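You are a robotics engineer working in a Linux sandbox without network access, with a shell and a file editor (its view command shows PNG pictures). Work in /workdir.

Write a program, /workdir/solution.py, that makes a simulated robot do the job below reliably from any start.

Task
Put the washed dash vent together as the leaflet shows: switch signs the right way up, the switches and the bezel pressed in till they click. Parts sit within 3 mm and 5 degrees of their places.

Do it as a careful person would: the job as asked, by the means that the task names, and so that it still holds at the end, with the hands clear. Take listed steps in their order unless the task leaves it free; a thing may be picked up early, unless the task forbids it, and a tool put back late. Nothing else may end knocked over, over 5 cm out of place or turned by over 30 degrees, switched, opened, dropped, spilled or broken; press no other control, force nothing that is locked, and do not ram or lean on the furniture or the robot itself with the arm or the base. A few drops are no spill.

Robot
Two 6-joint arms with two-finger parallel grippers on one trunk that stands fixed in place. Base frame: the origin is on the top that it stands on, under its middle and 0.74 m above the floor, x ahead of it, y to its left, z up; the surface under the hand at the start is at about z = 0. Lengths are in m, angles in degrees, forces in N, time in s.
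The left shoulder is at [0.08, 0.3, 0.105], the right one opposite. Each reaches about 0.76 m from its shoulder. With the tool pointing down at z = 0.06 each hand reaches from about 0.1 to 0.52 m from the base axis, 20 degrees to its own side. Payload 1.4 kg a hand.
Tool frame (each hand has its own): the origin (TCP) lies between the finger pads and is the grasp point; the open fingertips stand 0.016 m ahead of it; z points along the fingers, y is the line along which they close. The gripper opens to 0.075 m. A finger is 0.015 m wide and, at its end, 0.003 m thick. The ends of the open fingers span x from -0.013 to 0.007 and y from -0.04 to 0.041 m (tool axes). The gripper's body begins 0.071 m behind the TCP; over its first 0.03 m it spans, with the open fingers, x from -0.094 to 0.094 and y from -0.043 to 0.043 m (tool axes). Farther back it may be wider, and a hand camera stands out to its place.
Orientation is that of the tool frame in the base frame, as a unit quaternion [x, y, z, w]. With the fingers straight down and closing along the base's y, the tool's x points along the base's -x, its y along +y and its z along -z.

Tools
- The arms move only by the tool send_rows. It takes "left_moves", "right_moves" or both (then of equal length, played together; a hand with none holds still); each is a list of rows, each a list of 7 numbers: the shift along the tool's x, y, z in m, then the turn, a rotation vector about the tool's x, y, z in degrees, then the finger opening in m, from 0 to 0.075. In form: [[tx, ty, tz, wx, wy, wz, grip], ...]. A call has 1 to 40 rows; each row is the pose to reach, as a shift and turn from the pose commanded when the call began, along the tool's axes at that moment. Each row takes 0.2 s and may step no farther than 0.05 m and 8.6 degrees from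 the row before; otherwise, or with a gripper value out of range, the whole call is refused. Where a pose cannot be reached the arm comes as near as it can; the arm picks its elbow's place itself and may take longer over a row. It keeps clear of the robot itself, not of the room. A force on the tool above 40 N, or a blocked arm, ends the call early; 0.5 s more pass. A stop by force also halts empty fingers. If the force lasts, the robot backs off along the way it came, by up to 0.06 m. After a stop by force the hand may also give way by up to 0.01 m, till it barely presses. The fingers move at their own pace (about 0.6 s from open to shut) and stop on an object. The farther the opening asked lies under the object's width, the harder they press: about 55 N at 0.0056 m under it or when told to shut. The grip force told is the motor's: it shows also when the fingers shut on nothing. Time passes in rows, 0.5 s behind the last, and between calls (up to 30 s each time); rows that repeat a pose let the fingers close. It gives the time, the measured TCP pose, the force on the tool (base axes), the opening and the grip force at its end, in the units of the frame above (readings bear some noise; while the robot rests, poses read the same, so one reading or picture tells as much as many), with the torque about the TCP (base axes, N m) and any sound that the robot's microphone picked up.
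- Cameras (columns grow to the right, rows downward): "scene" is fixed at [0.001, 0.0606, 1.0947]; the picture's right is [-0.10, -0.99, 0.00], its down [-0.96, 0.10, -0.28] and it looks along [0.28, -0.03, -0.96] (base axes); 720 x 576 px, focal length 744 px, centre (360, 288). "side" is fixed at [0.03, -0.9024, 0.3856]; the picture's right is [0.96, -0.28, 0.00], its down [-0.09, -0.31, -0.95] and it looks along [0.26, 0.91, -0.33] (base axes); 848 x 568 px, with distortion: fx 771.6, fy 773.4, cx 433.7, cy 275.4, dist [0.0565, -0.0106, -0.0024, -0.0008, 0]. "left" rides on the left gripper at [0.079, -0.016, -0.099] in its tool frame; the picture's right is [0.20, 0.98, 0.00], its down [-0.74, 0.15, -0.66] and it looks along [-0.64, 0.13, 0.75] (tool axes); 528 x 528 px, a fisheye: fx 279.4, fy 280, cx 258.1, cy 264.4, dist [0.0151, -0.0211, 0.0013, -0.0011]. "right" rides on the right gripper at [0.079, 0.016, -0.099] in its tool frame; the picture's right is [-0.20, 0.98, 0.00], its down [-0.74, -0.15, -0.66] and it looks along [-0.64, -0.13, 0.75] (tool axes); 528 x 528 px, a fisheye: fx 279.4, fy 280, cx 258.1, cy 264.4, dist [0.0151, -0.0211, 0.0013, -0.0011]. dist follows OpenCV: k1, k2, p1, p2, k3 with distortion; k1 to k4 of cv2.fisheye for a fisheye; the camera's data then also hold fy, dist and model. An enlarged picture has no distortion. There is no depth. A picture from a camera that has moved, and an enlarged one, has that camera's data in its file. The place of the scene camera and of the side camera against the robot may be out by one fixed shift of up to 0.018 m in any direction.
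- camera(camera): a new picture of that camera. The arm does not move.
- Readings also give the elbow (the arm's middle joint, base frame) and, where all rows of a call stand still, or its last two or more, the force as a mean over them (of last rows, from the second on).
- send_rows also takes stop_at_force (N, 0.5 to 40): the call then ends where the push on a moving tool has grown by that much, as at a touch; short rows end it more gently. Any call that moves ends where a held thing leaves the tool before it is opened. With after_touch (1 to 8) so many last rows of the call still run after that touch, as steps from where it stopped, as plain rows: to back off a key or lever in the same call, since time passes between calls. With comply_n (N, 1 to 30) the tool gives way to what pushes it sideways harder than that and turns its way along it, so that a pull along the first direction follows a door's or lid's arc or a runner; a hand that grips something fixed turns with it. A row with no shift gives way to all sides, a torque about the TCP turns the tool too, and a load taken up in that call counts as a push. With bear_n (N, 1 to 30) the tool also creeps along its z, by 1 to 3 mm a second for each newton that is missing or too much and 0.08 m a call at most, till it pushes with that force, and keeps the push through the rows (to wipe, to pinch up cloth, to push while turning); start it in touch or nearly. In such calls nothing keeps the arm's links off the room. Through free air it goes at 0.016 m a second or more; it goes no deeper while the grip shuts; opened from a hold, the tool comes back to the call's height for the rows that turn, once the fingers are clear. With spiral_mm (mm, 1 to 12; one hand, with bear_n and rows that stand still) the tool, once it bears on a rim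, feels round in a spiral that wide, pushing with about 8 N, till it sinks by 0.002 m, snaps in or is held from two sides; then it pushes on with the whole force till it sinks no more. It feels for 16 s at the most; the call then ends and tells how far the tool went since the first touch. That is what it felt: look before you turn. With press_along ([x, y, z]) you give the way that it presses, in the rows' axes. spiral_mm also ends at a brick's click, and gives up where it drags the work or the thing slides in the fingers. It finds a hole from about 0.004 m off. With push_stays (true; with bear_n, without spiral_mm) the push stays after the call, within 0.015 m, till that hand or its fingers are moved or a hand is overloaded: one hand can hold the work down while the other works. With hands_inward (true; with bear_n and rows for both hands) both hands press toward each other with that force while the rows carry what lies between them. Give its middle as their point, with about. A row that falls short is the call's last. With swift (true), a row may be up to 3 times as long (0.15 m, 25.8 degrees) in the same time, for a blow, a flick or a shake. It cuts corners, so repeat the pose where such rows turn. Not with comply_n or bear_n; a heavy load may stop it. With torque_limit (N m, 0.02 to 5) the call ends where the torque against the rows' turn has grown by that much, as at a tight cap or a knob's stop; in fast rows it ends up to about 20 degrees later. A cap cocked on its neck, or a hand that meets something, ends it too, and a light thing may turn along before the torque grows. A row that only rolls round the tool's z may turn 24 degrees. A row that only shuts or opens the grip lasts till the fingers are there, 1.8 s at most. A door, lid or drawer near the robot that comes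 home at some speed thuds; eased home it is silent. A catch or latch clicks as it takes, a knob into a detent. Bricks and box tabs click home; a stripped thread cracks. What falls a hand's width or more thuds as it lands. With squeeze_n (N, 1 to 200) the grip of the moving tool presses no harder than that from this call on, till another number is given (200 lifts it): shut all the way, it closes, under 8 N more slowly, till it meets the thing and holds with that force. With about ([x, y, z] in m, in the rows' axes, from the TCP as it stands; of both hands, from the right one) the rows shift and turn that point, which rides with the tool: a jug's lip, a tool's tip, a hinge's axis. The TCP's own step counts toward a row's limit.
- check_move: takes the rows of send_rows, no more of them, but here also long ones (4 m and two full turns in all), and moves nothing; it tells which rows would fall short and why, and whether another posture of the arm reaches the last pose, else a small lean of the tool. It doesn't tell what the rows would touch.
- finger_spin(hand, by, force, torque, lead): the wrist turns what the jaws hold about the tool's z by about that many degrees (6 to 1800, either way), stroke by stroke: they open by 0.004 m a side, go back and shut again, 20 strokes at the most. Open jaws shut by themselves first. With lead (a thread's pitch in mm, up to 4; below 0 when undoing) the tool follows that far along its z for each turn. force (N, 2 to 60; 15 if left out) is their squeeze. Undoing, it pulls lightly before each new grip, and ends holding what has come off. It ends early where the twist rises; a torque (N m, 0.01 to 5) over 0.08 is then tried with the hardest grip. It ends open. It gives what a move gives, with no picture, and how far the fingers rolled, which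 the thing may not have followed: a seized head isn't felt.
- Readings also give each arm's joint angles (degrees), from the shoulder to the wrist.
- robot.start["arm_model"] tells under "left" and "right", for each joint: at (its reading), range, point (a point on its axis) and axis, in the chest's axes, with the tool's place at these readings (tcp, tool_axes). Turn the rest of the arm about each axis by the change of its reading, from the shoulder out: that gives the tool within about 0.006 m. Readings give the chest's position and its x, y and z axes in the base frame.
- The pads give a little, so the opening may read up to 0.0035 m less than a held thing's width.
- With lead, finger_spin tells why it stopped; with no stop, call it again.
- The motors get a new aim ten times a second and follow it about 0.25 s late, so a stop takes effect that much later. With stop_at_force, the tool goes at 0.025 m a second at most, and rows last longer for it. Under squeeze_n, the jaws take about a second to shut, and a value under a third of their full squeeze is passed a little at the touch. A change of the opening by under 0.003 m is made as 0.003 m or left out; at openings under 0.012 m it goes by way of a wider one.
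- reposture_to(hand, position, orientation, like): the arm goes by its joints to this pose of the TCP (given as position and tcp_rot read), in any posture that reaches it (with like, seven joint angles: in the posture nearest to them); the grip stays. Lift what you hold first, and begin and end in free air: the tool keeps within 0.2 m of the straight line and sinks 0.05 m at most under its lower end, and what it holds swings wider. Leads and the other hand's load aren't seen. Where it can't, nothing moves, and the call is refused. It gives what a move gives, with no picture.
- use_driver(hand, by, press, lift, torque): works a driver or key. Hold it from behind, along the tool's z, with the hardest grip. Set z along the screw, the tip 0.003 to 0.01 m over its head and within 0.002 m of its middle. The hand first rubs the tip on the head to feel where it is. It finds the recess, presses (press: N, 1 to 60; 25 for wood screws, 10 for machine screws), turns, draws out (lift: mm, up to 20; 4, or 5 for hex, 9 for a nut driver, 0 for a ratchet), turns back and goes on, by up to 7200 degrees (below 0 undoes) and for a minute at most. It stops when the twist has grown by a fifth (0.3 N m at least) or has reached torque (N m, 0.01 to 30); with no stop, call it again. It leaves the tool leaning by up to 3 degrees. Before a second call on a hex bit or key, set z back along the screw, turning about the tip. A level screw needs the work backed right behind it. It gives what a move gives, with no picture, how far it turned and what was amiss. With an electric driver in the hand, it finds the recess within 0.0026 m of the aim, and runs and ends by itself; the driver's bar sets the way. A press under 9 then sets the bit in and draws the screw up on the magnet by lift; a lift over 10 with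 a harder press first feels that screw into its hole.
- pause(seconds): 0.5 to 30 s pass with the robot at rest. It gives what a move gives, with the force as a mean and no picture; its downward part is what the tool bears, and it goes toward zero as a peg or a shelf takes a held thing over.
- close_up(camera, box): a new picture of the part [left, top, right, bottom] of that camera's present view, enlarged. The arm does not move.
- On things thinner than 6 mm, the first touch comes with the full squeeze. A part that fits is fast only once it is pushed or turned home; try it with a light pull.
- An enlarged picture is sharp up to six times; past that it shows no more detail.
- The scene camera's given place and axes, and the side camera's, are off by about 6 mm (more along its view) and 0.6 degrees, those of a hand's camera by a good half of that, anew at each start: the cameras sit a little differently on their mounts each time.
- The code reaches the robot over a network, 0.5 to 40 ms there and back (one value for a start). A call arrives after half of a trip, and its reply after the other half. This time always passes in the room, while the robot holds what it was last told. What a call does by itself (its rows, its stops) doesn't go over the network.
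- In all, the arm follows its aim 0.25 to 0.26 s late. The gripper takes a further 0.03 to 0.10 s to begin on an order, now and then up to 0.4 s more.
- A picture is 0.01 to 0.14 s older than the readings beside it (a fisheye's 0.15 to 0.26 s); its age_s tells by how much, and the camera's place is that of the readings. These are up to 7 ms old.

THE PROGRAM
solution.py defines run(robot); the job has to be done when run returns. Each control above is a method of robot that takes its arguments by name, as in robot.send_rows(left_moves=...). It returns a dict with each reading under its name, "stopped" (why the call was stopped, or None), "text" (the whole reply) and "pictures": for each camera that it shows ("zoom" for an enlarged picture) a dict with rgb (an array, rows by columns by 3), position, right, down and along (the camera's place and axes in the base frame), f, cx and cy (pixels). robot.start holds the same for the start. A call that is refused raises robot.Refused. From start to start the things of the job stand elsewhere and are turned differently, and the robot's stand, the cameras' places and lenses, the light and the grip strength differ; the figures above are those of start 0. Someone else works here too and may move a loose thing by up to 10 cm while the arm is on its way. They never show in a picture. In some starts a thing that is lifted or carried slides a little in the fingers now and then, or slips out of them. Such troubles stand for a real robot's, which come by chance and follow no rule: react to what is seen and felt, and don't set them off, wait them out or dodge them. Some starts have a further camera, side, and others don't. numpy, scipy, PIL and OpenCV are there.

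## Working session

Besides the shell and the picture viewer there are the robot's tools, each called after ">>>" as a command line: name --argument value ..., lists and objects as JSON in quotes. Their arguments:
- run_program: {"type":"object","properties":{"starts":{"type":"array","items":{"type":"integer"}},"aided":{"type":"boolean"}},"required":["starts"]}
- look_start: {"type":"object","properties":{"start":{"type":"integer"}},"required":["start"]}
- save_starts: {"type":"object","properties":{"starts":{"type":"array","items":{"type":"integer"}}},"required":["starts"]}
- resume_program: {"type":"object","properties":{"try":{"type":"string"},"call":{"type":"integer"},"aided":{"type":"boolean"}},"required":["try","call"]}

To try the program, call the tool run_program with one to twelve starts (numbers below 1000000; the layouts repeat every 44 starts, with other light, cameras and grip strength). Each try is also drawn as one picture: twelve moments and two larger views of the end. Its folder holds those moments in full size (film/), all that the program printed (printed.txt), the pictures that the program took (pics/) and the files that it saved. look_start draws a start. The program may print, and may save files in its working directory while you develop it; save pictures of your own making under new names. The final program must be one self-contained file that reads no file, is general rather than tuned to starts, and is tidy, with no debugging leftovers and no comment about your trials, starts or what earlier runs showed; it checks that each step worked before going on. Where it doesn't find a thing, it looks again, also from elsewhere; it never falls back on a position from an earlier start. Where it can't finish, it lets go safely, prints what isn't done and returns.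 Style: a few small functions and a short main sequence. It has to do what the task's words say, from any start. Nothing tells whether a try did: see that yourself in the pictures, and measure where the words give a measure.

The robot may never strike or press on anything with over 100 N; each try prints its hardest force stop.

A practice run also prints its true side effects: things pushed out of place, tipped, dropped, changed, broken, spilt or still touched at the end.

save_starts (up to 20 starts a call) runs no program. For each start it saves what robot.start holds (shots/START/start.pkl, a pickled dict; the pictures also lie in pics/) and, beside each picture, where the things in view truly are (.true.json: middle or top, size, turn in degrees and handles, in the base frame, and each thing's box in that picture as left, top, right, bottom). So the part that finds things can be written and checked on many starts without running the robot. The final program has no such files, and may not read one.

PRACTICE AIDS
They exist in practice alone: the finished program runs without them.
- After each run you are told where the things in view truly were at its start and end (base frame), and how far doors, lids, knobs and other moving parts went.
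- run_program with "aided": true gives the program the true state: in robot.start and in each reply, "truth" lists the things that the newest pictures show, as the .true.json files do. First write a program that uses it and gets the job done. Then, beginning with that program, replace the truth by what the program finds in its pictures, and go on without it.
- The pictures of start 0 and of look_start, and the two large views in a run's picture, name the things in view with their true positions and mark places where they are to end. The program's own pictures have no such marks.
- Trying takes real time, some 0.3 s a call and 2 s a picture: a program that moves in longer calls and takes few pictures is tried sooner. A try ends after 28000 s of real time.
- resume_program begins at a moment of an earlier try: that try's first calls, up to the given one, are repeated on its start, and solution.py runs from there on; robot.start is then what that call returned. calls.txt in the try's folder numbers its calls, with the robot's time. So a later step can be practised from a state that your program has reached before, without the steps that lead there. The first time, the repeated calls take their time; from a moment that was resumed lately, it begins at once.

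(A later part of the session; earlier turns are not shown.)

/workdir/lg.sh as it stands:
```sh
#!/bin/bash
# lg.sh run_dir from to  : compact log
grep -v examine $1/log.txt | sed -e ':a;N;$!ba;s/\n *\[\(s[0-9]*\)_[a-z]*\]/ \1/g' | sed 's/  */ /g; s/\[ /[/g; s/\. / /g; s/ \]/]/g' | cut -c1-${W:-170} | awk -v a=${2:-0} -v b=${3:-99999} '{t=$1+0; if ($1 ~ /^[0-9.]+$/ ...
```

>>> run_program --starts '[120,130,164,208,175,129,100,87,158,56,76,86]' --aided true

```text
start 120: the program ran to its end; ended at 1411 s after 5610 calls; force stops 0; side effects: none; picture: runs/067_start120/film.png
truly, at the start (base frame, m): short vane middle [0.24, -0.145, 0.016], turned -90.0 degrees; short vane middle [0.272, -0.145, 0.016], turned -90.0 degrees; short vane middle [0.304, -0.145, 0.016], turned -90.0 degrees; short vane middle [0.336, -0.145, 0.016], turned -90.0 degrees; long vane middle [0.25, 0.405, 0.017], turned -90.0 degrees; long vane middle [0.282, 0.405, 0.017], turned -90.0 degrees; long vane middle [0.346, 0.405, 0.017], turned -90.0 degrees; long vane middle [0.41, 0.405, 0.017], turned -90.0 degrees; slider vane middle [0.092, 0.459, 0.004], turned -96.0 degrees; slider vane middle [0.478, 0.47, 0.004], turned -140.0 degrees; vent thumbwheel middle [0.186, 0.215, 0.015], turned 111.0 degrees; vent thumbwheel middle [0.534, -0.21, 0.015], turned 5.0 degrees; hazard switch middle [0.619, -0.19, 0.014], turned -75.0 degrees; demister switch middle [0.382, -0.309, 0.014], turned 103.0 degrees; lock switch middle [0.522, -0.12, 0.014], turned 135.0 degrees; vent bezel middle [0.43, 0.133, 0.009], turned -88.0 degrees
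truly, at the end (base frame, m): short vane middle [0.269, 0.044, 0.031], turned 0.0 degrees; short vane middle [0.269, 0.178, 0.031], turned 0.0 degrees; short vane middle [0.27, 0.216, 0.031], turned 0.0 degrees; short vane middle [0.271, 0.082, 0.031], turned -180.0 degrees; long vane middle [0.293, 0.197, 0.06], turned 90.0 degrees; long vane middle [0.247, 0.063, 0.06], turned 90.0 degrees; long vane middle [0.293, 0.063, 0.06], turned 90.0 degrees; long vane middle [0.247, 0.197, 0.06], turned 90.0 degrees; slider vane middle [0.27, 0.063, 0.063], turned 90.0 degrees; slider vane middle [0.27, 0.197, 0.063], turned 90.0 degrees; vent thumbwheel middle [0.27, 0.261, 0.062], turned 90.0 degrees; vent thumbwheel middle [0.27, -0.001, 0.062], turned 90.0 degrees; hazard switch middle [0.297, 0.13, 0.066], turned -90.0 degrees; demister switch middle [0.27, 0.13, 0.066], turned -90.0 degrees; lock switch middle [0.243, 0.13, 0.066], turned -90.0 degrees; vent bezel middle [0.27, 0.13, 0.066], turned -90.0 degrees
setback: the slider vane is not where it was
the vent is put together

start 130: the program ran to its end; ended at 1617 s after 5862 calls; force stops 0; side effects: none; picture: runs/067_start130/film.png
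truly, at the start (base frame, m): short vane middle [0.24, -0.145, 0.016], turned -90.0 degrees; short vane middle [0.272, -0.145, 0.016], turned -90.0 degrees; short vane middle [0.304, -0.145, 0.016], turned -90.0 degrees; short vane middle [0.336, -0.145, 0.016], turned -90.0 degrees; long vane middle [0.25, 0.405, 0.017], turned -90.0 degrees; long vane middle [0.282, 0.405, 0.017], turned -90.0 degrees; long vane middle [0.346, 0.405, 0.017], turned -90.0 degrees; long vane middle [0.41, 0.405, 0.017], turned -90.0 degrees; slider vane middle [0.491, 0.402, 0.004], turned 89.0 degrees; slider vane middle [0.217, 0.325, 0.004], turned 6.0 degrees; vent thumbwheel middle [0.531, -0.11, 0.015], turned 133.0 degrees; vent thumbwheel middle [0.474, -0.271, 0.015], turned 137.0 degrees; hazard switch middle [0.542, -0.206, 0.014], turned -27.0 degrees; demister switch middle [0.584, -0.262, 0.014], turned 166.0 degrees; lock switch middle [0.435, -0.093, 0.016], turned -90.0 degrees; vent bezel middle [0.442, 0.117, 0.009], turned 74.0 degrees
truly, at the end (base frame, m): short vane middle [0.27, 0.044, 0.031], turned -180.0 degrees; short vane middle [0.27, 0.178, 0.031], turned 0.0 degrees; short vane middle [0.27, 0.216, 0.031], turned 0.0 degrees; short vane middle [0.27, 0.082, 0.031], turned -180.0 degrees; long vane middle [0.293, 0.197, 0.06], turned 90.0 degrees; long vane middle [0.293, 0.063, 0.06], turned 90.0 degrees; long vane middle [0.247, 0.062, 0.06], turned 90.0 degrees; long vane middle [0.247, 0.196, 0.06], turned 90.0 degrees; slider vane middle [0.27, 0.198, 0.063], turned -90.0 degrees; slider vane middle [0.27, 0.063, 0.063], turned -90.0 degrees; vent thumbwheel middle [0.27, 0.261, 0.062], turned -90.0 degrees; vent thumbwheel middle [0.27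, -0.001, 0.062], turned 90.0 degrees; hazard switch middle [0.297, 0.13, 0.066], turned -90.0 degrees; demister switch middle [0.27, 0.13, 0.066], turned -90.0 degrees; lock switch middle [0.243, 0.13, 0.066], turned -90.0 degrees; vent bezel middle [0.27, 0.13, 0.066], turned 90.0 degrees
setback: the slider vane is not where it was
setback: the left hand missed the slider vane
setback: the left hand missed the slider vane
the vent is put together

start 164: the program ran to its end; ended at 1466 s after 5277 calls; force stops 0; side effects: none; picture: runs/067_start164/film.png
truly, at the start (base frame, m): short vane middle [0.24, -0.145, 0.016], turned -90.0 degrees; short vane middle [0.272, -0.145, 0.016], turned -90.0 degrees; short vane middle [0.304, -0.145, 0.016], turned -90.0 degrees; short vane middle [0.336, -0.145, 0.016], turned -90.0 degrees; long vane middle [0.25, 0.405, 0.017], turned -90.0 degrees; long vane middle [0.282, 0.405, 0.017], turned -90.0 degrees; long vane middle [0.346, 0.405, 0.017], turned -90.0 degrees; long vane middle [0.41, 0.405, 0.017], turned -90.0 degrees; slider vane middle [0.092, 0.459, 0.004], turned -96.0 degrees; slider vane middle [0.478, 0.47, 0.004], turned -140.0 degrees; vent thumbwheel middle [0.186, 0.215, 0.015], turned 111.0 degrees; vent thumbwheel middle [0.534, -0.21, 0.015], turned 5.0 degrees; hazard switch middle [0.619, -0.19, 0.014], turned -75.0 degrees; demister switch middle [0.382, -0.309, 0.014], turned 103.0 degrees; lock switch middle [0.522, -0.12, 0.014], turned 135.0 degrees; vent bezel middle [0.43, 0.133, 0.009], turned -88.0 degrees
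truly, at the end (base frame, m): short vane middle [0.27, 0.044, 0.031], turned 0.0 degrees; short vane middle [0.27, 0.178, 0.031], turned 0.0 degrees; short vane middle [0.27, 0.216, 0.031], turned 0.0 degrees; short vane middle [0.27, 0.082, 0.031], turned 180.0 degrees; long vane middle [0.247, 0.197, 0.06], turned 90.0 degrees; long vane middle [0.247, 0.063, 0.06], turned 90.0 degrees; long vane middle [0.293, 0.198, 0.06], turned 90.0 degrees; long vane middle [0.293, 0.064, 0.06], turned 90.0 degrees; slider vane middle [0.27, 0.198, 0.063], turned 90.0 degrees; slider vane middle [0.27, 0.064, 0.063], turned 90.0 degrees; vent thumbwheel middle [0.27, -0.001, 0.062], turned 90.0 degrees; vent thumbwheel middle [0.27, 0.261, 0.062], turned -89.0 degrees; hazard switch middle [0.297, 0.13, 0.066], turned -90.0 degrees; demister switch middle [0.27, 0.13, 0.066], turned -90.0 degrees; lock switch middle [0.243, 0.13, 0.066], turned -90.0 degrees; vent bezel middle [0.27, 0.13, 0.066], turned -90.0 degrees
setback: the left camera doesn't make out the housing and the racks
setback: the lock switch is not where it was
the vent is put together

start 208: the program ran to its end; ended at 1522 s after 6289 calls; force stops 0; side effects: none; picture: runs/067_start208/film.png
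truly, at the start (base frame, m): short vane middle [0.24, -0.145, 0.016], turned -90.0 degrees; short vane middle [0.272, -0.145, 0.016], turned -90.0 degrees; short vane middle [0.304, -0.145, 0.016], turned -90.0 degrees; short vane middle [0.336, -0.145, 0.016], turned -90.0 degrees; long vane middle [0.25, 0.405, 0.017], turned -90.0 degrees; long vane middle [0.282, 0.405, 0.017], turned -90.0 degrees; long vane middle [0.346, 0.405, 0.017], turned -90.0 degrees; long vane middle [0.41, 0.405, 0.017], turned -90.0 degrees; slider vane middle [0.092, 0.459, 0.004], turned -96.0 degrees; slider vane middle [0.478, 0.47, 0.004], turned -140.0 degrees; vent thumbwheel middle [0.186, 0.215, 0.015], turned 111.0 degrees; vent thumbwheel middle [0.534, -0.21, 0.015], turned 5.0 degrees; hazard switch middle [0.619, -0.19, 0.014], turned -75.0 degrees; demister switch middle [0.382, -0.309, 0.014], turned 103.0 degrees; lock switch middle [0.522, -0.12, 0.014], turned 135.0 degrees; vent bezel middle [0.43, 0.133, 0.009], turned -88.0 degrees
truly, at the end (base frame, m): short vane middle [0.27, 0.082, 0.031], turned 0.0 degrees; short vane middle [0.27, 0.044, 0.031], turned 180.0 degrees; short vane middle [0.27, 0.216, 0.031], turned 0.0 degrees; short vane middle [0.27, 0.178, 0.031], turned 0.0 degrees; long vane middle [0.293, 0.063, 0.06], turned 90.0 degrees; long vane middle [0.247, 0.063, 0.06], turned 90.0 degrees; long vane middle [0.247, 0.197, 0.06], turned 90.0 degrees; long vane middle [0.293, 0.197, 0.06], turned 90.0 degrees; slider vane middle [0.27, 0.197, 0.063], turned 90.0 degrees; slider vane middle [0.27, 0.062, 0.063], turned 90.0 degrees; vent thumbwheel middle [0.27, 0.261, 0.062], turned 91.0 degrees; vent thumbwheel middle [0.27, -0.001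, 0.062], turned -91.0 degrees; hazard switch middle [0.297, 0.13, 0.066], turned -90.0 degrees; demister switch middle [0.27, 0.13, 0.066], turned -90.0 degrees; lock switch middle [0.243, 0.13, 0.066], turned -90.0 degrees; vent bezel middle [0.27, 0.13, 0.066], turned -90.0 degrees
setback: the left hand doesn't get to the short vane
setback: the left hand has no room at the slider vane
the vent is put together

start 175: the program ran to its end; ended at 1188 s after 7012 calls; force stops 0; side effects: none; picture: runs/067_start175/film.png
truly, at the start (base frame, m): short vane middle [0.19, -0.095, 0.016], turned -90.0 degrees; short vane middle [0.222, -0.095, 0.016], turned -90.0 degrees; short vane middle [0.254, -0.095, 0.016], turned -90.0 degrees; short vane middle [0.286, -0.095, 0.016], turned -90.0 degrees; long vane middle [0.2, 0.455, 0.017], turned -90.0 degrees; long vane middle [0.232, 0.455, 0.017], turned -90.0 degrees; long vane middle [0.296, 0.455, 0.017], turned -90.0 degrees; long vane middle [0.36, 0.455, 0.017], turned -90.0 degrees; slider vane middle [0.454, 0.438, 0.004], turned 87.0 degrees; slider vane middle [0.328, 0.455, 0.02], turned -90.0 degrees; vent thumbwheel middle [-0.006, 0.115, 0.015], turned -83.0 degrees; vent thumbwheel middle [0.046, 0.104, 0.015], turned 176.0 degrees; hazard switch middle [0.344, -0.221, 0.014], turned 10.0 degrees; demister switch middle [0.35, -0.281, 0.014], turned -150.0 degrees; lock switch middle [0.385, -0.043, 0.016], turned -90.0 degrees; vent bezel middle [0.376, 0.18, 0.009], turned -89.0 degrees
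truly, at the end (base frame, m): short vane middle [0.219, 0.266, 0.031], turned 0.0 degrees; short vane middle [0.22, 0.132, 0.031], turned 0.0 degrees; short vane middle [0.221, 0.228, 0.031], turned 0.0 degrees; short vane middle [0.219, 0.094, 0.031], turned 0.0 degrees; long vane middle [0.243, 0.248, 0.06], turned 90.0 degrees; long vane middle [0.197, 0.247, 0.06], turned 90.0 degrees; long vane middle [0.197, 0.112, 0.06], turned 90.0 degrees; long vane middle [0.243, 0.113, 0.06], turned 90.0 degrees; slider vane middle [0.22, 0.112, 0.063], turned 90.0 degrees; slider vane middle [0.22, 0.247, 0.063], turned 90.0 degrees; vent thumbwheel middle [0.22, 0.049, 0.062], turned -90.0 degrees; vent thumbwheel middle [0.22, 0.311, 0.062], turned -89.0 degrees; hazard switch middle [0.247, 0.18, 0.066], turned -90.0 degrees; demister switch middle [0.22, 0.18, 0.066], turned -91.0 degrees; lock switch middle [0.193, 0.18, 0.066], turned -90.0 degrees; vent bezel middle [0.22, 0.18, 0.066], turned -90.0 degrees
setback: the slider vane is not where it was
the vent is put together

start 129: the program ran to its end; ended at 1161 s after 5087 calls; force stops 0; side effects: none; picture: runs/067_start129/film.png
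truly, at the start (base frame, m): short vane middle [0.19, -0.445, 0.016], turned -90.0 degrees; short vane middle [0.222, -0.445, 0.016], turned -90.0 degrees; short vane middle [0.254, -0.445, 0.016], turned -90.0 degrees; short vane middle [0.286, -0.445, 0.016], turned -90.0 degrees; long vane middle [0.2, 0.105, 0.017], turned -90.0 degrees; long vane middle [0.232, 0.105, 0.017], turned -90.0 degrees; long vane middle [0.296, 0.105, 0.017], turned -90.0 degrees; long vane middle [0.36, 0.105, 0.017], turned -90.0 degrees; slider vane middle [0.298, 0.191, 0.004], turned -22.0 degrees; slider vane middle [0.413, 0.06, 0.004], turned 84.0 degrees; vent thumbwheel middle [0.129, -0.387, 0.015], turned -12.0 degrees; vent thumbwheel middle [0.547, -0.466, 0.015], turned -166.0 degrees; hazard switch middle [0.51, -0.368, 0.014], turned -51.0 degrees; demister switch middle [0.497, -0.424, 0.014], turned -118.0 degrees; lock switch middle [0.323, -0.343, 0.014], turned 42.0 degrees; vent bezel middle [0.395, -0.157, 0.009], turned 87.0 degrees
truly, at the end (base frame, m): short vane middle [0.22, -0.084, 0.031], turned 0.0 degrees; short vane middle [0.22, -0.218, 0.031], turned 0.0 degrees; short vane middle [0.221, -0.256, 0.031], turned 0.0 degrees; short vane middle [0.22, -0.122, 0.031], turned 0.0 degrees; long vane middle [0.243, -0.237, 0.06], turned -90.0 degrees; long vane middle [0.197, -0.236, 0.06], turned -90.0 degrees; long vane middle [0.197, -0.103, 0.06], turned -90.0 degrees; long vane middle [0.243, -0.104, 0.06], turned -90.0 degrees; slider vane middle [0.22, -0.237, 0.063], turned 90.0 degrees; slider vane middle [0.22, -0.104, 0.063], turned 90.0 degrees; vent thumbwheel middle [0.141, -0.349, 0.015], turned -26.0 degrees; vent thumbwheel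 middle [0.22, -0.039, 0.062], turned -90.0 degrees; hazard switch middle [0.51, -0.368, 0.014], turned -51.0 degrees; demister switch middle [0.497, -0.424, 0.014], turned -118.0 degrees; lock switch middle [0.323, -0.343, 0.014], turned 42.0 degrees; vent bezel middle [0.395, -0.157, 0.009], turned 87.0 degrees
setback: the right hand missed the thumbwheel
setback: the thumbwheel is not where it was
setback: no hand gets there
setback: no hand gets there
setback: no hand gets there
setback: no hand gets there
setback: no hand gets there
setback: no hand gets there
setback: no hand gets there
setback: no hand gets there
setback: no hand gets there
setback: no hand gets there
setback: no hand gets there
setback: no hand gets there
setback: no hand gets there
setback: no hand gets there
setback: no hand gets there
not done: bezel, hazard switch, demister switch, lock switch, thumbwheel

start 100: the program ran to its end; ended at 1269 s after 5238 calls; force stops 0; side effects: none; picture: runs/067_start100/film.png
truly, at the start (base frame, m): short vane middle [0.24, -0.145, 0.016], turned -90.0 degrees; short vane middle [0.272, -0.145, 0.016], turned -90.0 degrees; short vane middle [0.304, -0.145, 0.016], turned -90.0 degrees; short vane middle [0.336, -0.145, 0.016], turned -90.0 degrees; long vane middle [0.25, 0.405, 0.017], turned -90.0 degrees; long vane middle [0.282, 0.405, 0.017], turned -90.0 degrees; long vane middle [0.346, 0.405, 0.017], turned -90.0 degrees; long vane middle [0.41, 0.405, 0.017], turned -90.0 degrees; slider vane middle [0.14, 0.459, 0.004], turned 63.0 degrees; slider vane middle [0.526, 0.221, 0.004], turned 89.0 degrees; vent thumbwheel middle [0.203, 0.053, 0.015], turned 161.0 degrees; vent thumbwheel middle [0.34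, 0.027, 0.015], turned 0.0 degrees; hazard switch middle [0.503, -0.117, 0.014], turned 2.0 degrees; demister switch middle [0.427, -0.242, 0.014], turned -74.0 degrees; lock switch middle [0.42, -0.033, 0.014], turned -48.0 degrees; vent bezel middle [0.438, 0.163, 0.009], turned -83.0 degrees
truly, at the end (base frame, m): short vane middle [0.27, 0.216, 0.031], turned 0.0 degrees; short vane middle [0.269, 0.082, 0.031], turned 0.0 degrees; short vane middle [0.27, 0.178, 0.031], turned 0.0 degrees; short vane middle [0.27, 0.044, 0.031], turned 180.0 degrees; long vane middle [0.293, 0.196, 0.06], turned 90.0 degrees; long vane middle [0.247, 0.197, 0.06], turned 90.0 degrees; long vane middle [0.247, 0.064, 0.06], turned 90.0 degrees; long vane middle [0.293, 0.063, 0.06], turned 90.0 degrees; slider vane middle [0.27, 0.062, 0.063], turned 90.0 degrees; slider vane middle [0.27, 0.196, 0.063], turned 90.0 degrees; vent thumbwheel middle [0.27, 0.261, 0.062], turned -90.0 degrees; vent thumbwheel middle [0.27, -0.001, 0.062], turned -90.0 degrees; hazard switch middle [0.297, 0.13, 0.066], turned -90.0 degrees; demister switch middle [0.27, 0.13, 0.066], turned -90.0 degrees; lock switch middle [0.243, 0.13, 0.066], turned -90.0 degrees; vent bezel middle [0.27, 0.13, 0.066], turned -90.0 degrees
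setback: the thumbwheel is not where it was
the vent is put together

start 87: the program ran to its end; ended at 1564 s after 7691 calls; force stops 0; side effects: none; picture: runs/067_start87/film.png
truly, at the start (base frame, m): short vane middle [0.19, -0.095, 0.016], turned -90.0 degrees; short vane middle [0.222, -0.095, 0.016], turned -90.0 degrees; short vane middle [0.254, -0.095, 0.016], turned -90.0 degrees; short vane middle [0.286, -0.095, 0.016], turned -90.0 degrees; long vane middle [0.2, 0.455, 0.017], turned -90.0 degrees; long vane middle [0.232, 0.455, 0.017], turned -90.0 degrees; long vane middle [0.296, 0.455, 0.017], turned -90.0 degrees; long vane middle [0.36, 0.455, 0.017], turned -90.0 degrees; slider vane middle [0.454, 0.438, 0.004], turned 87.0 degrees; slider vane middle [0.328, 0.455, 0.02], turned -90.0 degrees; vent thumbwheel middle [-0.006, 0.115, 0.015], turned -83.0 degrees; vent thumbwheel middle [0.046, 0.104, 0.015], turned 176.0 degrees; hazard switch middle [0.344, -0.221, 0.014], turned 10.0 degrees; demister switch middle [0.35, -0.281, 0.014], turned -150.0 degrees; lock switch middle [0.385, -0.043, 0.016], turned -90.0 degrees; vent bezel middle [0.376, 0.18, 0.009], turned -89.0 degrees
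truly, at the end (base frame, m): short vane middle [0.221, 0.228, 0.031], turned 0.0 degrees; short vane middle [0.22, 0.132, 0.031], turned 0.0 degrees; short vane middle [0.22, 0.266, 0.031], turned 0.0 degrees; short vane middle [0.219, 0.094, 0.031], turned 0.0 degrees; long vane middle [0.197, 0.113, 0.06], turned 90.0 degrees; long vane middle [0.197, 0.247, 0.06], turned 90.0 degrees; long vane middle [0.243, 0.112, 0.06], turned 90.0 degrees; long vane middle [0.243, 0.247, 0.06], turned 90.0 degrees; slider vane middle [0.22, 0.112, 0.063], turned 90.0 degrees; slider vane middle [0.22, 0.247, 0.063], turned 90.0 degrees; vent thumbwheel middle [0.22, 0.311, 0.062], turned -91.0 degrees; vent thumbwheel middle [0.22, 0.049, 0.062], turned -90.0 degrees; hazard switch middle [0.247, 0.18, 0.066], turned -90.0 degrees; demister switch middle [0.22, 0.18, 0.066], turned -90.0 degrees; lock switch middle [0.193, 0.18, 0.066], turned -90.0 degrees; vent bezel middle [0.22, 0.18, 0.066], turned -90.0 degrees
setback: the left camera doesn't make out the housing and the racks
setback: the thumbwheel is not where it was
setback: the left hand doesn't get to the hazard switch
the vent is put together

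start 158: the program ran to its end; ended at 1526 s after 9344 calls; force stops 0; side effects: none; picture: runs/067_start158/film.png
truly, at the start (base frame, m): short vane middle [0.24, -0.245, 0.016], turned -90.0 degrees; short vane middle [0.272, -0.245, 0.016], turned -90.0 degrees; short vane middle [0.304, -0.245, 0.016], turned -90.0 degrees; short vane middle [0.336, -0.245, 0.016], turned -90.0 degrees; long vane middle [0.25, 0.305, 0.017], turned -90.0 degrees; long vane middle [0.282, 0.305, 0.017], turned -90.0 degrees; long vane middle [0.346, 0.305, 0.017], turned -90.0 degrees; long vane middle [0.41, 0.305, 0.017], turned -90.0 degrees; slider vane middle [0.046, 0.148, 0.004], turned 50.0 degrees; slider vane middle [0.489, 0.302, 0.004], turned -86.0 degrees; vent thumbwheel middle [0.449, -0.344, 0.015], turned -115.0 degrees; vent thumbwheel middle [0.088, -0.118, 0.015], turned -177.0 degrees; hazard switch middle [0.597, -0.154, 0.014], turned -2.0 degrees; demister switch middle [0.394, -0.372, 0.014], turned 92.0 degrees; lock switch middle [0.435, -0.193, 0.016], turned -90.0 degrees; vent bezel middle [0.434, 0.044, 0.009], turned -81.0 degrees
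truly, at the end (base frame, m): short vane middle [0.269, -0.056, 0.031], turned 180.0 degrees; short vane middle [0.27, 0.078, 0.031], turned 180.0 degrees; short vane middle [0.271, -0.018, 0.031], turned 180.0 degrees; short vane middle [0.27, 0.116, 0.031], turned -180.0 degrees; long vane middle [0.293, 0.096, 0.06], turned 90.0 degrees; long vane middle [0.246, -0.037, 0.06], turned 90.0 degrees; long vane middle [0.247, 0.097, 0.06], turned -90.0 degrees; long vane middle [0.293, -0.037, 0.06], turned -90.0 degrees; slider vane middle [0.27, -0.037, 0.063], turned 90.0 degrees; slider vane middle [0.27, 0.097, 0.063], turned 90.0 degrees; vent thumbwheel middle [0.27, -0.101, 0.062], turned -90.0 degrees; vent thumbwheel middle [0.27, 0.161, 0.062], turned 90.0 degrees; hazard switch middle [0.297, 0.03, 0.066], turned -90.0 degrees; demister switch middle [0.27, 0.03, 0.066], turned -90.0 degrees; lock switch middle [0.243, 0.03, 0.066], turned -90.0 degrees; vent bezel middle [0.27, 0.03, 0.066], turned -90.0 degrees
setback: the slider vane is not where it was
setback: the slider vane is not where it was
setback: the slider vane is not where it was
setback: the slider vane is not where it was
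the vent is put together

start 56: the program ran to its end; ended at 1447 s after 5510 calls; force stops 0; side effects: none; picture: runs/067_start56/film.png
truly, at the start (base frame, m): short vane middle [0.24, -0.145, 0.016], turned -90.0 degrees; short vane middle [0.272, -0.145, 0.016], turned -90.0 degrees; short vane middle [0.304, -0.145, 0.016], turned -90.0 degrees; short vane middle [0.336, -0.145, 0.016], turned -90.0 degrees; long vane middle [0.25, 0.405, 0.017], turned -90.0 degrees; long vane middle [0.282, 0.405, 0.017], turned -90.0 degrees; long vane middle [0.346, 0.405, 0.017], turned -90.0 degrees; long vane middle [0.41, 0.405, 0.017], turned -90.0 degrees; slider vane middle [0.14, 0.459, 0.004], turned 63.0 degrees; slider vane middle [0.526, 0.221, 0.004], turned 89.0 degrees; vent thumbwheel middle [0.203, 0.053, 0.015], turned 161.0 degrees; vent thumbwheel middle [0.34, 0.027, 0.015], turned 0.0 degrees; hazard switch middle [0.503, -0.117, 0.014], turned 2.0 degrees; demister switch middle [0.427, -0.242, 0.014], turned -74.0 degrees; lock switch middle [0.42, -0.033, 0.014], turned -48.0 degrees; vent bezel middle [0.438, 0.163, 0.009], turned -83.0 degrees
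truly, at the end (base frame, m): short vane middle [0.27, 0.216, 0.031], turned 0.0 degrees; short vane middle [0.27, 0.082, 0.031], turned 0.0 degrees; short vane middle [0.271, 0.178, 0.031], turned 0.0 degrees; short vane middle [0.27, 0.044, 0.031], turned 180.0 degrees; long vane middle [0.293, 0.063, 0.06], turned 90.0 degrees; long vane middle [0.293, 0.197, 0.06], turned 90.0 degrees; long vane middle [0.247, 0.063, 0.06], turned 90.0 degrees; long vane middle [0.247, 0.197, 0.06], turned 90.0 degrees; slider vane middle [0.27, 0.063, 0.063], turned 90.0 degrees; slider vane middle [0.27, 0.197, 0.063], turned 90.0 degrees; vent thumbwheel middle [0.27, 0.261, 0.062], turned -90.0 degrees; vent thumbwheel middle [0.27, -0.001, 0.062], turned -90.0 degrees; hazard switch middle [0.297, 0.13, 0.066], turned -90.0 degrees; demister switch middle [0.27, 0.13, 0.066], turned -90.0 degrees; lock switch middle [0.243, 0.13, 0.066], turned -90.0 degrees; vent bezel middle [0.27, 0.13, 0.066], turned -90.0 degrees
setback: the left hand has no room at the thumbwheel
setback: the thumbwheel is not where it was
the vent is put together

start 76: the program ran to its end; ended at 1222 s after 5199 calls; force stops 0; side effects: none; picture: runs/067_start76/film.png
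truly, at the start (base frame, m): short vane middle [0.24, -0.145, 0.016], turned -90.0 degrees; short vane middle [0.272, -0.145, 0.016], turned -90.0 degrees; short vane middle [0.304, -0.145, 0.016], turned -90.0 degrees; short vane middle [0.336, -0.145, 0.016], turned -90.0 degrees; long vane middle [0.25, 0.405, 0.017], turned -90.0 degrees; long vane middle [0.282, 0.405, 0.017], turned -90.0 degrees; long vane middle [0.346, 0.405, 0.017], turned -90.0 degrees; long vane middle [0.41, 0.405, 0.017], turned -90.0 degrees; slider vane middle [0.092, 0.459, 0.004], turned -96.0 degrees; slider vane middle [0.478, 0.47, 0.004], turned -140.0 degrees; vent thumbwheel middle [0.186, 0.215, 0.015], turned 111.0 degrees; vent thumbwheel middle [0.534, -0.21, 0.015], turned 5.0 degrees; hazard switch middle [0.619, -0.19, 0.014], turned -75.0 degrees; demister switch middle [0.382, -0.309, 0.014], turned 103.0 degrees; lock switch middle [0.522, -0.12, 0.014], turned 135.0 degrees; vent bezel middle [0.43, 0.133, 0.009], turned -88.0 degrees
truly, at the end (base frame, m): short vane middle [0.27, 0.044, 0.031], turned 0.0 degrees; short vane middle [0.27, 0.082, 0.031], turned 0.0 degrees; short vane middle [0.269, 0.178, 0.031], turned 0.0 degrees; short vane middle [0.27, 0.216, 0.031], turned 0.0 degrees; long vane middle [0.293, 0.196, 0.06], turned 90.0 degrees; long vane middle [0.247, 0.196, 0.06], turned 90.0 degrees; long vane middle [0.247, 0.063, 0.06], turned 90.0 degrees; long vane middle [0.293, 0.063, 0.06], turned 90.0 degrees; slider vane middle [0.27, 0.063, 0.063], turned 90.0 degrees; slider vane middle [0.27, 0.198, 0.063], turned 90.0 degrees; vent thumbwheel middle [0.27, 0.261, 0.062], turned 91.0 degrees; vent thumbwheel middle [0.27, -0.001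, 0.062], turned -90.0 degrees; hazard switch middle [0.297, 0.13, 0.066], turned -90.0 degrees; demister switch middle [0.27, 0.13, 0.066], turned -90.0 degrees; lock switch middle [0.243, 0.13, 0.066], turned -90.0 degrees; vent bezel middle [0.27, 0.13, 0.066], turned -90.0 degrees
the vent is put together

start 86: the program ran to its end; ended at 1343 s after 5921 calls; force stops 0; side effects: none; picture: runs/067_start86/film.png
truly, at the start (base frame, m): short vane middle [0.24, -0.145, 0.016], turned -90.0 degrees; short vane middle [0.272, -0.145, 0.016], turned -90.0 degrees; short vane middle [0.304, -0.145, 0.016], turned -90.0 degrees; short vane middle [0.336, -0.145, 0.016], turned -90.0 degrees; long vane middle [0.25, 0.405, 0.017], turned -90.0 degrees; long vane middle [0.282, 0.405, 0.017], turned -90.0 degrees; long vane middle [0.346, 0.405, 0.017], turned -90.0 degrees; long vane middle [0.41, 0.405, 0.017], turned -90.0 degrees; slider vane middle [0.491, 0.402, 0.004], turned 89.0 degrees; slider vane middle [0.217, 0.325, 0.004], turned 6.0 degrees; vent thumbwheel middle [0.531, -0.11, 0.015], turned 133.0 degrees; vent thumbwheel middle [0.474, -0.271, 0.015], turned 137.0 degrees; hazard switch middle [0.542, -0.206, 0.014], turned -27.0 degrees; demister switch middle [0.584, -0.262, 0.014], turned 166.0 degrees; lock switch middle [0.435, -0.093, 0.016], turned -90.0 degrees; vent bezel middle [0.442, 0.117, 0.009], turned 74.0 degrees
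truly, at the end (base frame, m): short vane middle [0.269, 0.044, 0.031], turned -180.0 degrees; short vane middle [0.27, 0.082, 0.031], turned 0.0 degrees; short vane middle [0.27, 0.216, 0.031], turned 0.0 degrees; short vane middle [0.27, 0.178, 0.031], turned 0.0 degrees; long vane middle [0.293, 0.063, 0.06], turned 90.0 degrees; long vane middle [0.247, 0.062, 0.06], turned 90.0 degrees; long vane middle [0.247, 0.197, 0.06], turned 90.0 degrees; long vane middle [0.293, 0.196, 0.06], turned -90.0 degrees; slider vane middle [0.27, 0.198, 0.063], turned -90.0 degrees; slider vane middle [0.27, 0.064, 0.063], turned 90.0 degrees; vent thumbwheel middle [0.27, 0.26, 0.062], turned -89.0 degrees; vent thumbwheel middle [0.27, -0.001, 0.062], turned 91.0 degrees; hazard switch middle [0.297, 0.13, 0.066], turned -90.0 degrees; demister switch middle [0.27, 0.13, 0.066], turned -90.0 degrees; lock switch middle [0.243, 0.13, 0.066], turned -90.0 degrees; vent bezel middle [0.27, 0.13, 0.066], turned 90.0 degrees
setback: the left hand missed the slider vane
the vent is put together
```

```bash
cd /workdir && ls && wc -l src/*.py && W=170 ./lg.sh runs/067_start129 800 1161 | head -120
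```

```text
bak
base0.py
bases.pkl
body.pkl
build.py
cal1.pkl
cal2.pkl
dev.py
dev_build.py
e1.py
e2.py
ed.py
final.py
lg.sh
lib.py
lock.pkl
log.txt
mkres.py
mont.py
ov.pkl
p1.py
p10.py
p11.py
p12.py
p13.py
p14.py
p15.py
p16.py
p17.py
p18.py
p2.py
p3.py
p4.py
p5.py
p6.py
p7.py
p8.py
p9.py
p_a.txt
p_b.txt
par_fix.pkl
pics
plan_all.txt
runs
self.pkl
shots
sm.py
sn.py
solution.py
src
src_old1
src_old2
src_old3
st1.py
st2.py
start0
sw.pkl
t1.py
t10.py
t11.py
t12.py
t13.py
t14.py
t15.py
t16.py
t17.py
t18.py
t2.py
t20.py
t21.py
t22.py
t23.py
t24.py
t25.py
t26.py
t27.py
t28.py
t29.py
t3.py
t30.py
t31.py
t32.py
t33.py
t34.py
t35.py
t36.py
t37.py
t38.py
t39.py
t4.py
t40.py
t41.py
t42.py
t43.py
t44.py
t45.py
t46.py
t47.py
t48.py
t49.py
t5.py
t50.py
t51.py
t52.py
t53.py
t54.py
t55.py
t56.py
t57.py
t58.py
t59.py
t6.py
t60.py
t61.py
t62.py
t63.py
t64.py
t65.py
t66.py
t67.py
t68.py
t7.py
t70.py
t71.py
t72.py
t73.py
t74.py
t75.py
t76.py
t77.py
t8.py
t9.py
tr.py
v
vl.py
x_cal.py
x_common.py
x_dev.py
x_fr.py
x_g.py
x_pr.py
x_r1.py
x_r2.py
x_r3.py
x_r4.py
x_r5.py
x_r6.py
x_res.py
x_s.py
x_sv.py
x_turn.py
x_v1.py
x_v2.py
x_v3.py
    85 src/a_math.py
   128 src/b_shape.py
   234 src/c_parts.py
   190 src/d_vision.py
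    65 src/e_kin.py
   202 src/f_arm.py
    77 src/g_ground.py
   208 src/h_plan.py
   139 src/i_survey.py
   165 src/j_bench.py
   144 src/k_seeing.py
   239 src/l_skills.py
   135 src/m_main.py
  2011 total
 802.9 plan thumbwheel cost 14.4 first 13.8
 802.9 pick thumbwheel right [-91.1 -216.9 14.9] width 9.0 tool z [-0.7 5.1 -8.6] (0, 20)
 814.5 locate right 0.88 0.85 500 [-1 -0 0.1 -0 -0.2 0.1]
 814.5 sight thumbwheel 0.76 0.73 146 [-0.2 -0 0.6 -1.1 0.6 -0.4] TRUE [-91 -217 15.] err [-0.2 0 0.5] tilt 0/1 yaw -12 s118
 816.3 reach [1.2 -1.6 1.3 0.1 0.1 0.1] lag [0.1 1.2 0.3 -0.7 -1.4 0.1] short [0.7 0.2 -0.7 0.2 -0.4 0.3]
 817.2 reach [-0.2 -0.5 0.8 0.1 0.1 -0.1] lag [0.8 0.3 -1.1 0.7 -0.9 0.5] short [-0.2 -0.2 -0.1 0.3 -0.2 0.1]
 817.2 sight thumbwheel 0.84 0.75 137 [-0.1 0.3 0.4 -0 0.4 0.2] TRUE [-91 -217 15.] err [-0.3 0.3 0.4] tilt 0/1 yaw -12 s119
 819.1 reach [2.7 -0.1 0.6 -0.2 0.9 0.1] lag [0.1 0.6 0.7 -1.8 0.7 -0.4] short [0.4 -0.4 -0.3 -0.8 0.8 0.4]
 820.0 reach [-0.1 1 0.5 -0.4 0.2 0.3] lag [0.6 -1.2 -0.9 -1.4 1.8 0.3] short [0.1 -0.2 0.1 0.4 0.8 -0.4]
 820.9 closed 0.0 of 9.0
 821.9 SETBACK Setback('the right hand missed the thumbwheel') [('install', 1964), ('advance', 1934), ('pick', 1722), ('close_on', 1672)]
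 835.2 locate right 0.96 0.81 43 [-0 0 0 0 -0 0.]
 835.2 sight any 0.70 0.65 first 0.69 0.63
 835.2 sight thumbwheel 0.69 0.63 178 [-1.3 0.9 -0.3 -0.7 1.5 1.2] TRUE [327 -296 15.] err [-0.8 0.7 -0.3] tilt 0/3 yaw -166 s120
 835.2 pick thumbwheel right [326.2 -295.3 14.7] width 9.0 tool z [2.5 -1.6 -9.6] (-12, 0)
 839.8 locate right 0.97 0.93 191 [0.5 0.6 -0 -0.1 0 -0.1]
 839.8 sight thumbwheel 0.77 0.73 168 [0.5 0.7 1.5 2.2 -0.2 -0.6] TRUE [327 -296 15.] err [-0.4 1.4 1.5] tilt 0/2 yaw -166 s121
 841.6 reach [1.1 -1.8 2.1 0.3 -0.1 0.2] lag [-0.5 1.2 -0.3 0 0.1 0.3] short [0 0.2 -1.3 1 -0.9 -0.7]
 842.5 reach [1.6 -2.1 0.8 0.5 -0 -0.2] lag [-0.3 0.8 -1.5 0.7 -1.7 -0.8] short [-0.3 0.1 -0.5 -0.3 -0.7 0.2]
 843.5 reach [-1.5 2.8 -3.5 -0.6 -0.1 -0.1] lag [-0.2 0.3 -0.4 -1 -0.7 0.7] short [0.1 0 1.1 -0.4 0.9 0.3]
 843.5 sight thumbwheel 0.82 0.80 161 [0.2 -0.4 0.9 0.4 0.1 -0.4] TRUE [327 -296 15.] err [-0.2 0.9 0.8] tilt 0/2 yaw -166 s122
 845.2 reach [1.7 -1.8 4.1 0.1 0.1 0.2] lag [0.1 0.5 -0.8 1.1 0.8 0.5] short [-0.1 0.1 -1.8 2.1 -0.2 -0.5]
 846.2 reach [-0.4 -0.2 -2.2 0.1 0 -0.1] lag [-0 0.5 -0.5 0 -0.2 -0.5] short [0.1 0.1 0.5 -1.1 0.1 0.4]
 847.1 reach [0.8 -0.7 1.9 0 -0.1 0.1] lag [-0 0.5 -0.1 0.4 -0.2 0.2] short [-0.1 0.2 -1.1 1.4 -0.3 -0.5]
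 848.0 closed 8.4 of 9.0
 850.8 hold 0.78 0.74 75 [-1.5 0.3 -0.3 1.1 0.3 -0.1] op 8.0 TRUE [330 -296 67.] err [-0.7 0.1 0.8] tilt 13/11 yaw -167 s123
 850.8 seat thumbwheel right [0 131 83.] tool z [1.8 0.2 -9.8]
 856.8 locate right 0.89 0.86 500 [-0.2 -0.7 0.2 0.1 -0 0.1]
 856.8 register 0.91 500 [0.1 -0.2 0.1 0 0 0]
 856.8 hold 0.90 0.80 72 [0 0.3 -0.1 -0.2 0.1 -0.6] op 8.0 TRUE [2 133 111.] err [-0.3 0.8 0.7] tilt 1/0 yaw -90 s124
 856.8 aim off [1.7 2.8 28.7 -0.9 0.1 0.6]
 858.5 reach [0.7 -0.5 2 0.4 -0.1 0.2] lag [-0.9 -1.1 0.5 -0.8 -1.6 0] short [-0.1 -0.1 -0.4 0.3 -0.6 -1]
 859.4 reach [1.2 -1.2 2.1 0.6 0.1 -0] lag [-0.4 -0.6 -1.3 0.3 -1.6 -1.2] short [-0.3 -0.3 -0.3 -0.2 -0.4 -0.2]
 860.3 reach [0.2 -0.4 1.4 0.3 0.1 0.1] lag [-0.2 -0.9 -1 -0.3 -0.9 -0.6] short [0.1 -0.2 -0 0 -0 -0.3]
 866.6 register 0.94 416 [0.6 0.3 -0.1 -0 0 -0.1]
 866.6 hold 0.90 0.73 73 [0 0 -0.1 -0 0 -0.2] op 8.0 TRUE [-1 130 89.] err [-0.4 0.1 1.2] tilt 1/0 yaw -90 s125
 866.6 aim off [-1.4 -0.9 7.2 -0.3 0.3 0.4]
 868.6 register 0.94 396 [0.4 -0.3 0.4 0.1 0.1 -0]
 868.6 hold 0.88 0.77 55 [0.1 0 0.1 -0 0.1 0.1] op 8.0 TRUE [0 132 76.] err [-0.5 0 1] tilt 2/0 yaw -91 s126
 868.6 aim off [-0.5 1 -6 0.3 0 -0.1]
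 870.6 register 0.93 344 [-0.1 -0.4 0.2 0.1 -0 -0]
 870.6 hold wider 0.84 0.71 30 first 0.88 0.55
 870.6 hold 0.88 0.55 31 [-0.1 -0.1 -0.1 0.5 -0 0.2] op 8.0 TRUE [0 132 67.] err [-0.6 -0.2 1] tilt 2/0 yaw -91 s127
 870.6 aim off [-0.7 1 5.9 0.3 0.1 -0.1]
 877.6 locate right 0.93 0.90 500 [-0.4 -0.1 -0.2 0 -0.1 0]
 877.6 register 0.97 417 [0 -0.1 0.2 -0 -0 0]
 877.6 inspect thumbwheel seat 0.92 0.85 84 [-0 0.2 0 -0.5 -0 -0.6] TRUE [0 131 62.] err [0 0 0.] tilt 11/0 yaw -90 s128
 877.6 done thumbwheel [0 131.] real 1418
 877.6 state 4901
 882.3 locate right 0.90 0.87 500 [-1.2 -0.1 -0.5 0 -0.4 -0]
 882.3 sight any 0.18 0.12 first 0.07 0.06
 882.3 sight thumbwheel 0.18 0.12 178 [11.7 2 5.9 4.2 -3.1 -46.5] TRUE [-79 -179 15.] err [-0.6 -35.7 5.8] tilt 152/3 yaw -26 s129
 882.3 sight any 0.28 0.21 first 0.23 0.16
 882.3 sight thumbwheel 0.28 0.21 178 [14.4 2.7 4.1 11.2 -7.3 -57.4] TRUE [-79 -179 15.] err [2.1 -35 4] tilt 152/11 yaw -26 s130
 882.3 SETBACK Setback('the thumbwheel is not where it was') [('install', 1964), ('advance', 1927), ('sight', 1557), ('sight', 1560)]
 889.6 survey [('beze', 175, 14, 17, 0.81), ('haza', 291, -198, 28, 0.86), ('demi', 278, -254, 28, 0.82), ('lock', 103, -173, 28, 0.82), ('thum', -79, -179, 15, 0.66)]
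 889.6 SETBACK Setback('no hand gets there') [('install', 1964), ('advance', 1927), ('overlook', 1425), ('approach', 1417)]
 899.5 SETBACK Setback('no hand gets there') [('install', 1964), ('advance', 1927), ('overlook', 1425), ('approach', 1417)]
 901.1 SETBACK Setback('no hand gets there') [('install', 1964), ('advance', 1927), ('overlook', 1425), ('approach', 1417)]
 902.7 SETBACK Setback('no hand gets there') [('install', 1964), ('advance', 1927), ('overlook', 1425), ('approach', 1417)]
 904.3 survey [('beze', 175, 13, 17, 0.82), ('haza', 291, -198, 28, 0.87), ('demi', 278, -254, 28, 0.82), ('lock', 103, -173, 28, 0.83), ('thum', -79, -179, 15, 0.4)]
 904.3 SETBACK Setback('no hand gets there') [('install', 1964), ('advance', 1927), ('overlook', 1425), ('approach', 1417)]
 916.9 SETBACK Setback('no hand gets there') [('install', 1964), ('advance', 1927), ('overlook', 1425), ('approach', 1417)]
 918.5 SETBACK Setback('no hand gets there') [('install', 1964), ('advance', 1927), ('overlook', 1425), ('approach', 1417)]
 920.1 SETBACK Setback('no hand gets there') [('install', 1964), ('advance', 1927), ('overlook', 1425), ('approach', 1417)]
 921.6 survey [('beze', 175, 14, 17, 0.82), ('haza', 291, -198, 28, 0.85), ('demi', 278, -254, 28, 0.83), ('lock', 103, -173, 28, 0.81)]
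 940.2 locate left 0.88 0.85 500 [-0.2 -0.7 0.2 0.1 -0 0.1]
 940.2 survey [('beze', 175, 14, 17, 0.82), ('haza', 291, -198, 28, 0.85), ('demi', 278, -254, 28, 0.83), ('lock', 103, -173, 28, 0.81)]
 958.2 locate right 0.84 0.82 500 [-0.9 -0.4 -0.6 0.1 -0.3 0.2]
 958.2 survey [('beze', 175, 14, 17, 0.82), ('haza', 291, -198, 28, 0.85), ('demi', 278, -254, 28, 0.83), ('lock', 103, -173, 28, 0.81)]
 976.5 locate left 0.85 0.84 500 [-0 0.2 -0.8 -0 -0 0.1]
 976.5 survey [('beze', 175, 14, 17, 0.82), ('haza', 291, -198, 28, 0.85), ('demi', 278, -254, 28, 0.83), ('lock', 103, -173, 28, 0.81)]
 994.6 locate right 0.93 0.88 500 [-0.2 -0.9 0.1 0 0 0]
 994.6 survey [('beze', 175, 14, 17, 0.82), ('haza', 291, -198, 28, 0.85), ('demi', 278, -254, 28, 0.83), ('lock', 103, -173, 28, 0.81)]
1009.7 locate left 0.90 0.89 500 [0.6 0.1 -0 -0 0.1 -0]
1009.7 survey [('beze', 175, 14, 17, 0.82), ('haza', 291, -198, 28, 0.85), ('demi', 278, -254, 28, 0.83), ('lock', 103, -173, 28, 0.81)]
1023.5 locate right 0.93 0.92 304 [-0 -0.6 -0.3 0.1 -0 0.1]
1023.5 survey [('beze', 175, 14, 17, 0.82), ('haza', 291, -198, 28, 0.85), ('demi', 278, -254, 28, 0.83), ('lock', 103, -173, 28, 0.81)]
1035.4 locate left 0.89 0.87 270 [0.1 0.2 -0.3 -0 0 0.1]
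1035.4 survey [('beze', 175, 14, 17, 0.82), ('haza', 291, -198, 28, 0.85), ('demi', 278, -254, 28, 0.83), ('lock', 103, -173, 28, 0.81)]
1051.0 locate right 0.95 0.94 289 [-0.1 -0.1 0.1 0 -0 0]
1051.0 survey [('beze', 175, 14, 17, 0.82), ('haza', 291, -198, 28, 0.85), ('demi', 278, -254, 28, 0.83), ('lock', 103, -173, 28, 0.81)]
1068.8 locate left 0.89 0.87 500 [-0.3 -0.5 0.3 0.1 -0.1 0.1]
1068.8 survey [('beze', 175, 14, 17, 0.82), ('haza', 291, -198, 28, 0.85), ('demi', 278, -254, 28, 0.83), ('lock', 103, -173, 28, 0.81), ('thum', -79, -179, 15, 0.74)]
1068.8 SETBACK Setback('no hand gets there') [('install', 1964), ('advance', 1927), ('overlook', 1425), ('approach', 1417)]
1071.8 SETBACK Setback('no hand gets there') [('install', 1964), ('advance', 1927), ('overlook', 1425), ('approach', 1417)]
1073.3 SETBACK Setback('no hand gets there') [('install', 1964), ('advance', 1927), ('overlook', 1425), ('approach', 1417)]
1074.9 SETBACK Setback('no hand gets there') [('install', 1964), ('advance', 1927), ('overlook', 1425), ('approach', 1417)]
1085.1 survey [('beze', 175, 13, 17, 0.82), ('haza', 291, -198, 28, 0.85), ('demi', 278, -254, 28, 0.82), ('lock', 103, -173, 28, 0.83)]
1108.9 locate left 0.91 0.90 500 [-0.1 -0.5 0 0.1 0 0]
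1108.9 survey [('beze', 175, 13, 17, 0.82), ('haza', 291, -198, 28, 0.85), ('demi', 278, -254, 28, 0.82), ('lock', 103, -173, 28, 0.83)]
1129.0 locate right 0.87 0.84 500 [0.2 -0 0.1 0 0.1 -0.1]
1129.0 survey [('beze', 175, 13, 17, 0.82), ('haza', 291, -198, 28, 0.85), ('demi', 278, -254, 28, 0.82), ('lock', 103, -173, 28, 0.83)]
1147.0 locate left 0.86 0.84 500 [-0.2 -0.1 0.2 0 -0 -0.1]
1147.0 survey [('beze', 175, 13, 17, 0.82), ('haza', 291, -198, 28, 0.85), ('demi', 278, -254, 28, 0.82), ('lock', 103, -173, 28, 0.83), ('thum', -78, -181, 15, 0.78)]
1147.0 SETBACK Setback('no hand gets there') [('install', 1964), ('advance', 1927), ('overlook', 1425), ('approach', 1417)]
1150.1 SETBACK Setback('no hand gets there') [('install', 1964), ('advance', 1927), ('overlook', 1425), ('approach', 1417)]
1151.7 SETBACK Setback('no hand gets there') [('install', 1964), ('advance', 1927), ('overlook', 1425), ('approach', 1417)]
1153.3 FAILED thumbwheel [0 -131.] real 1808
1153.3 state 5086
```

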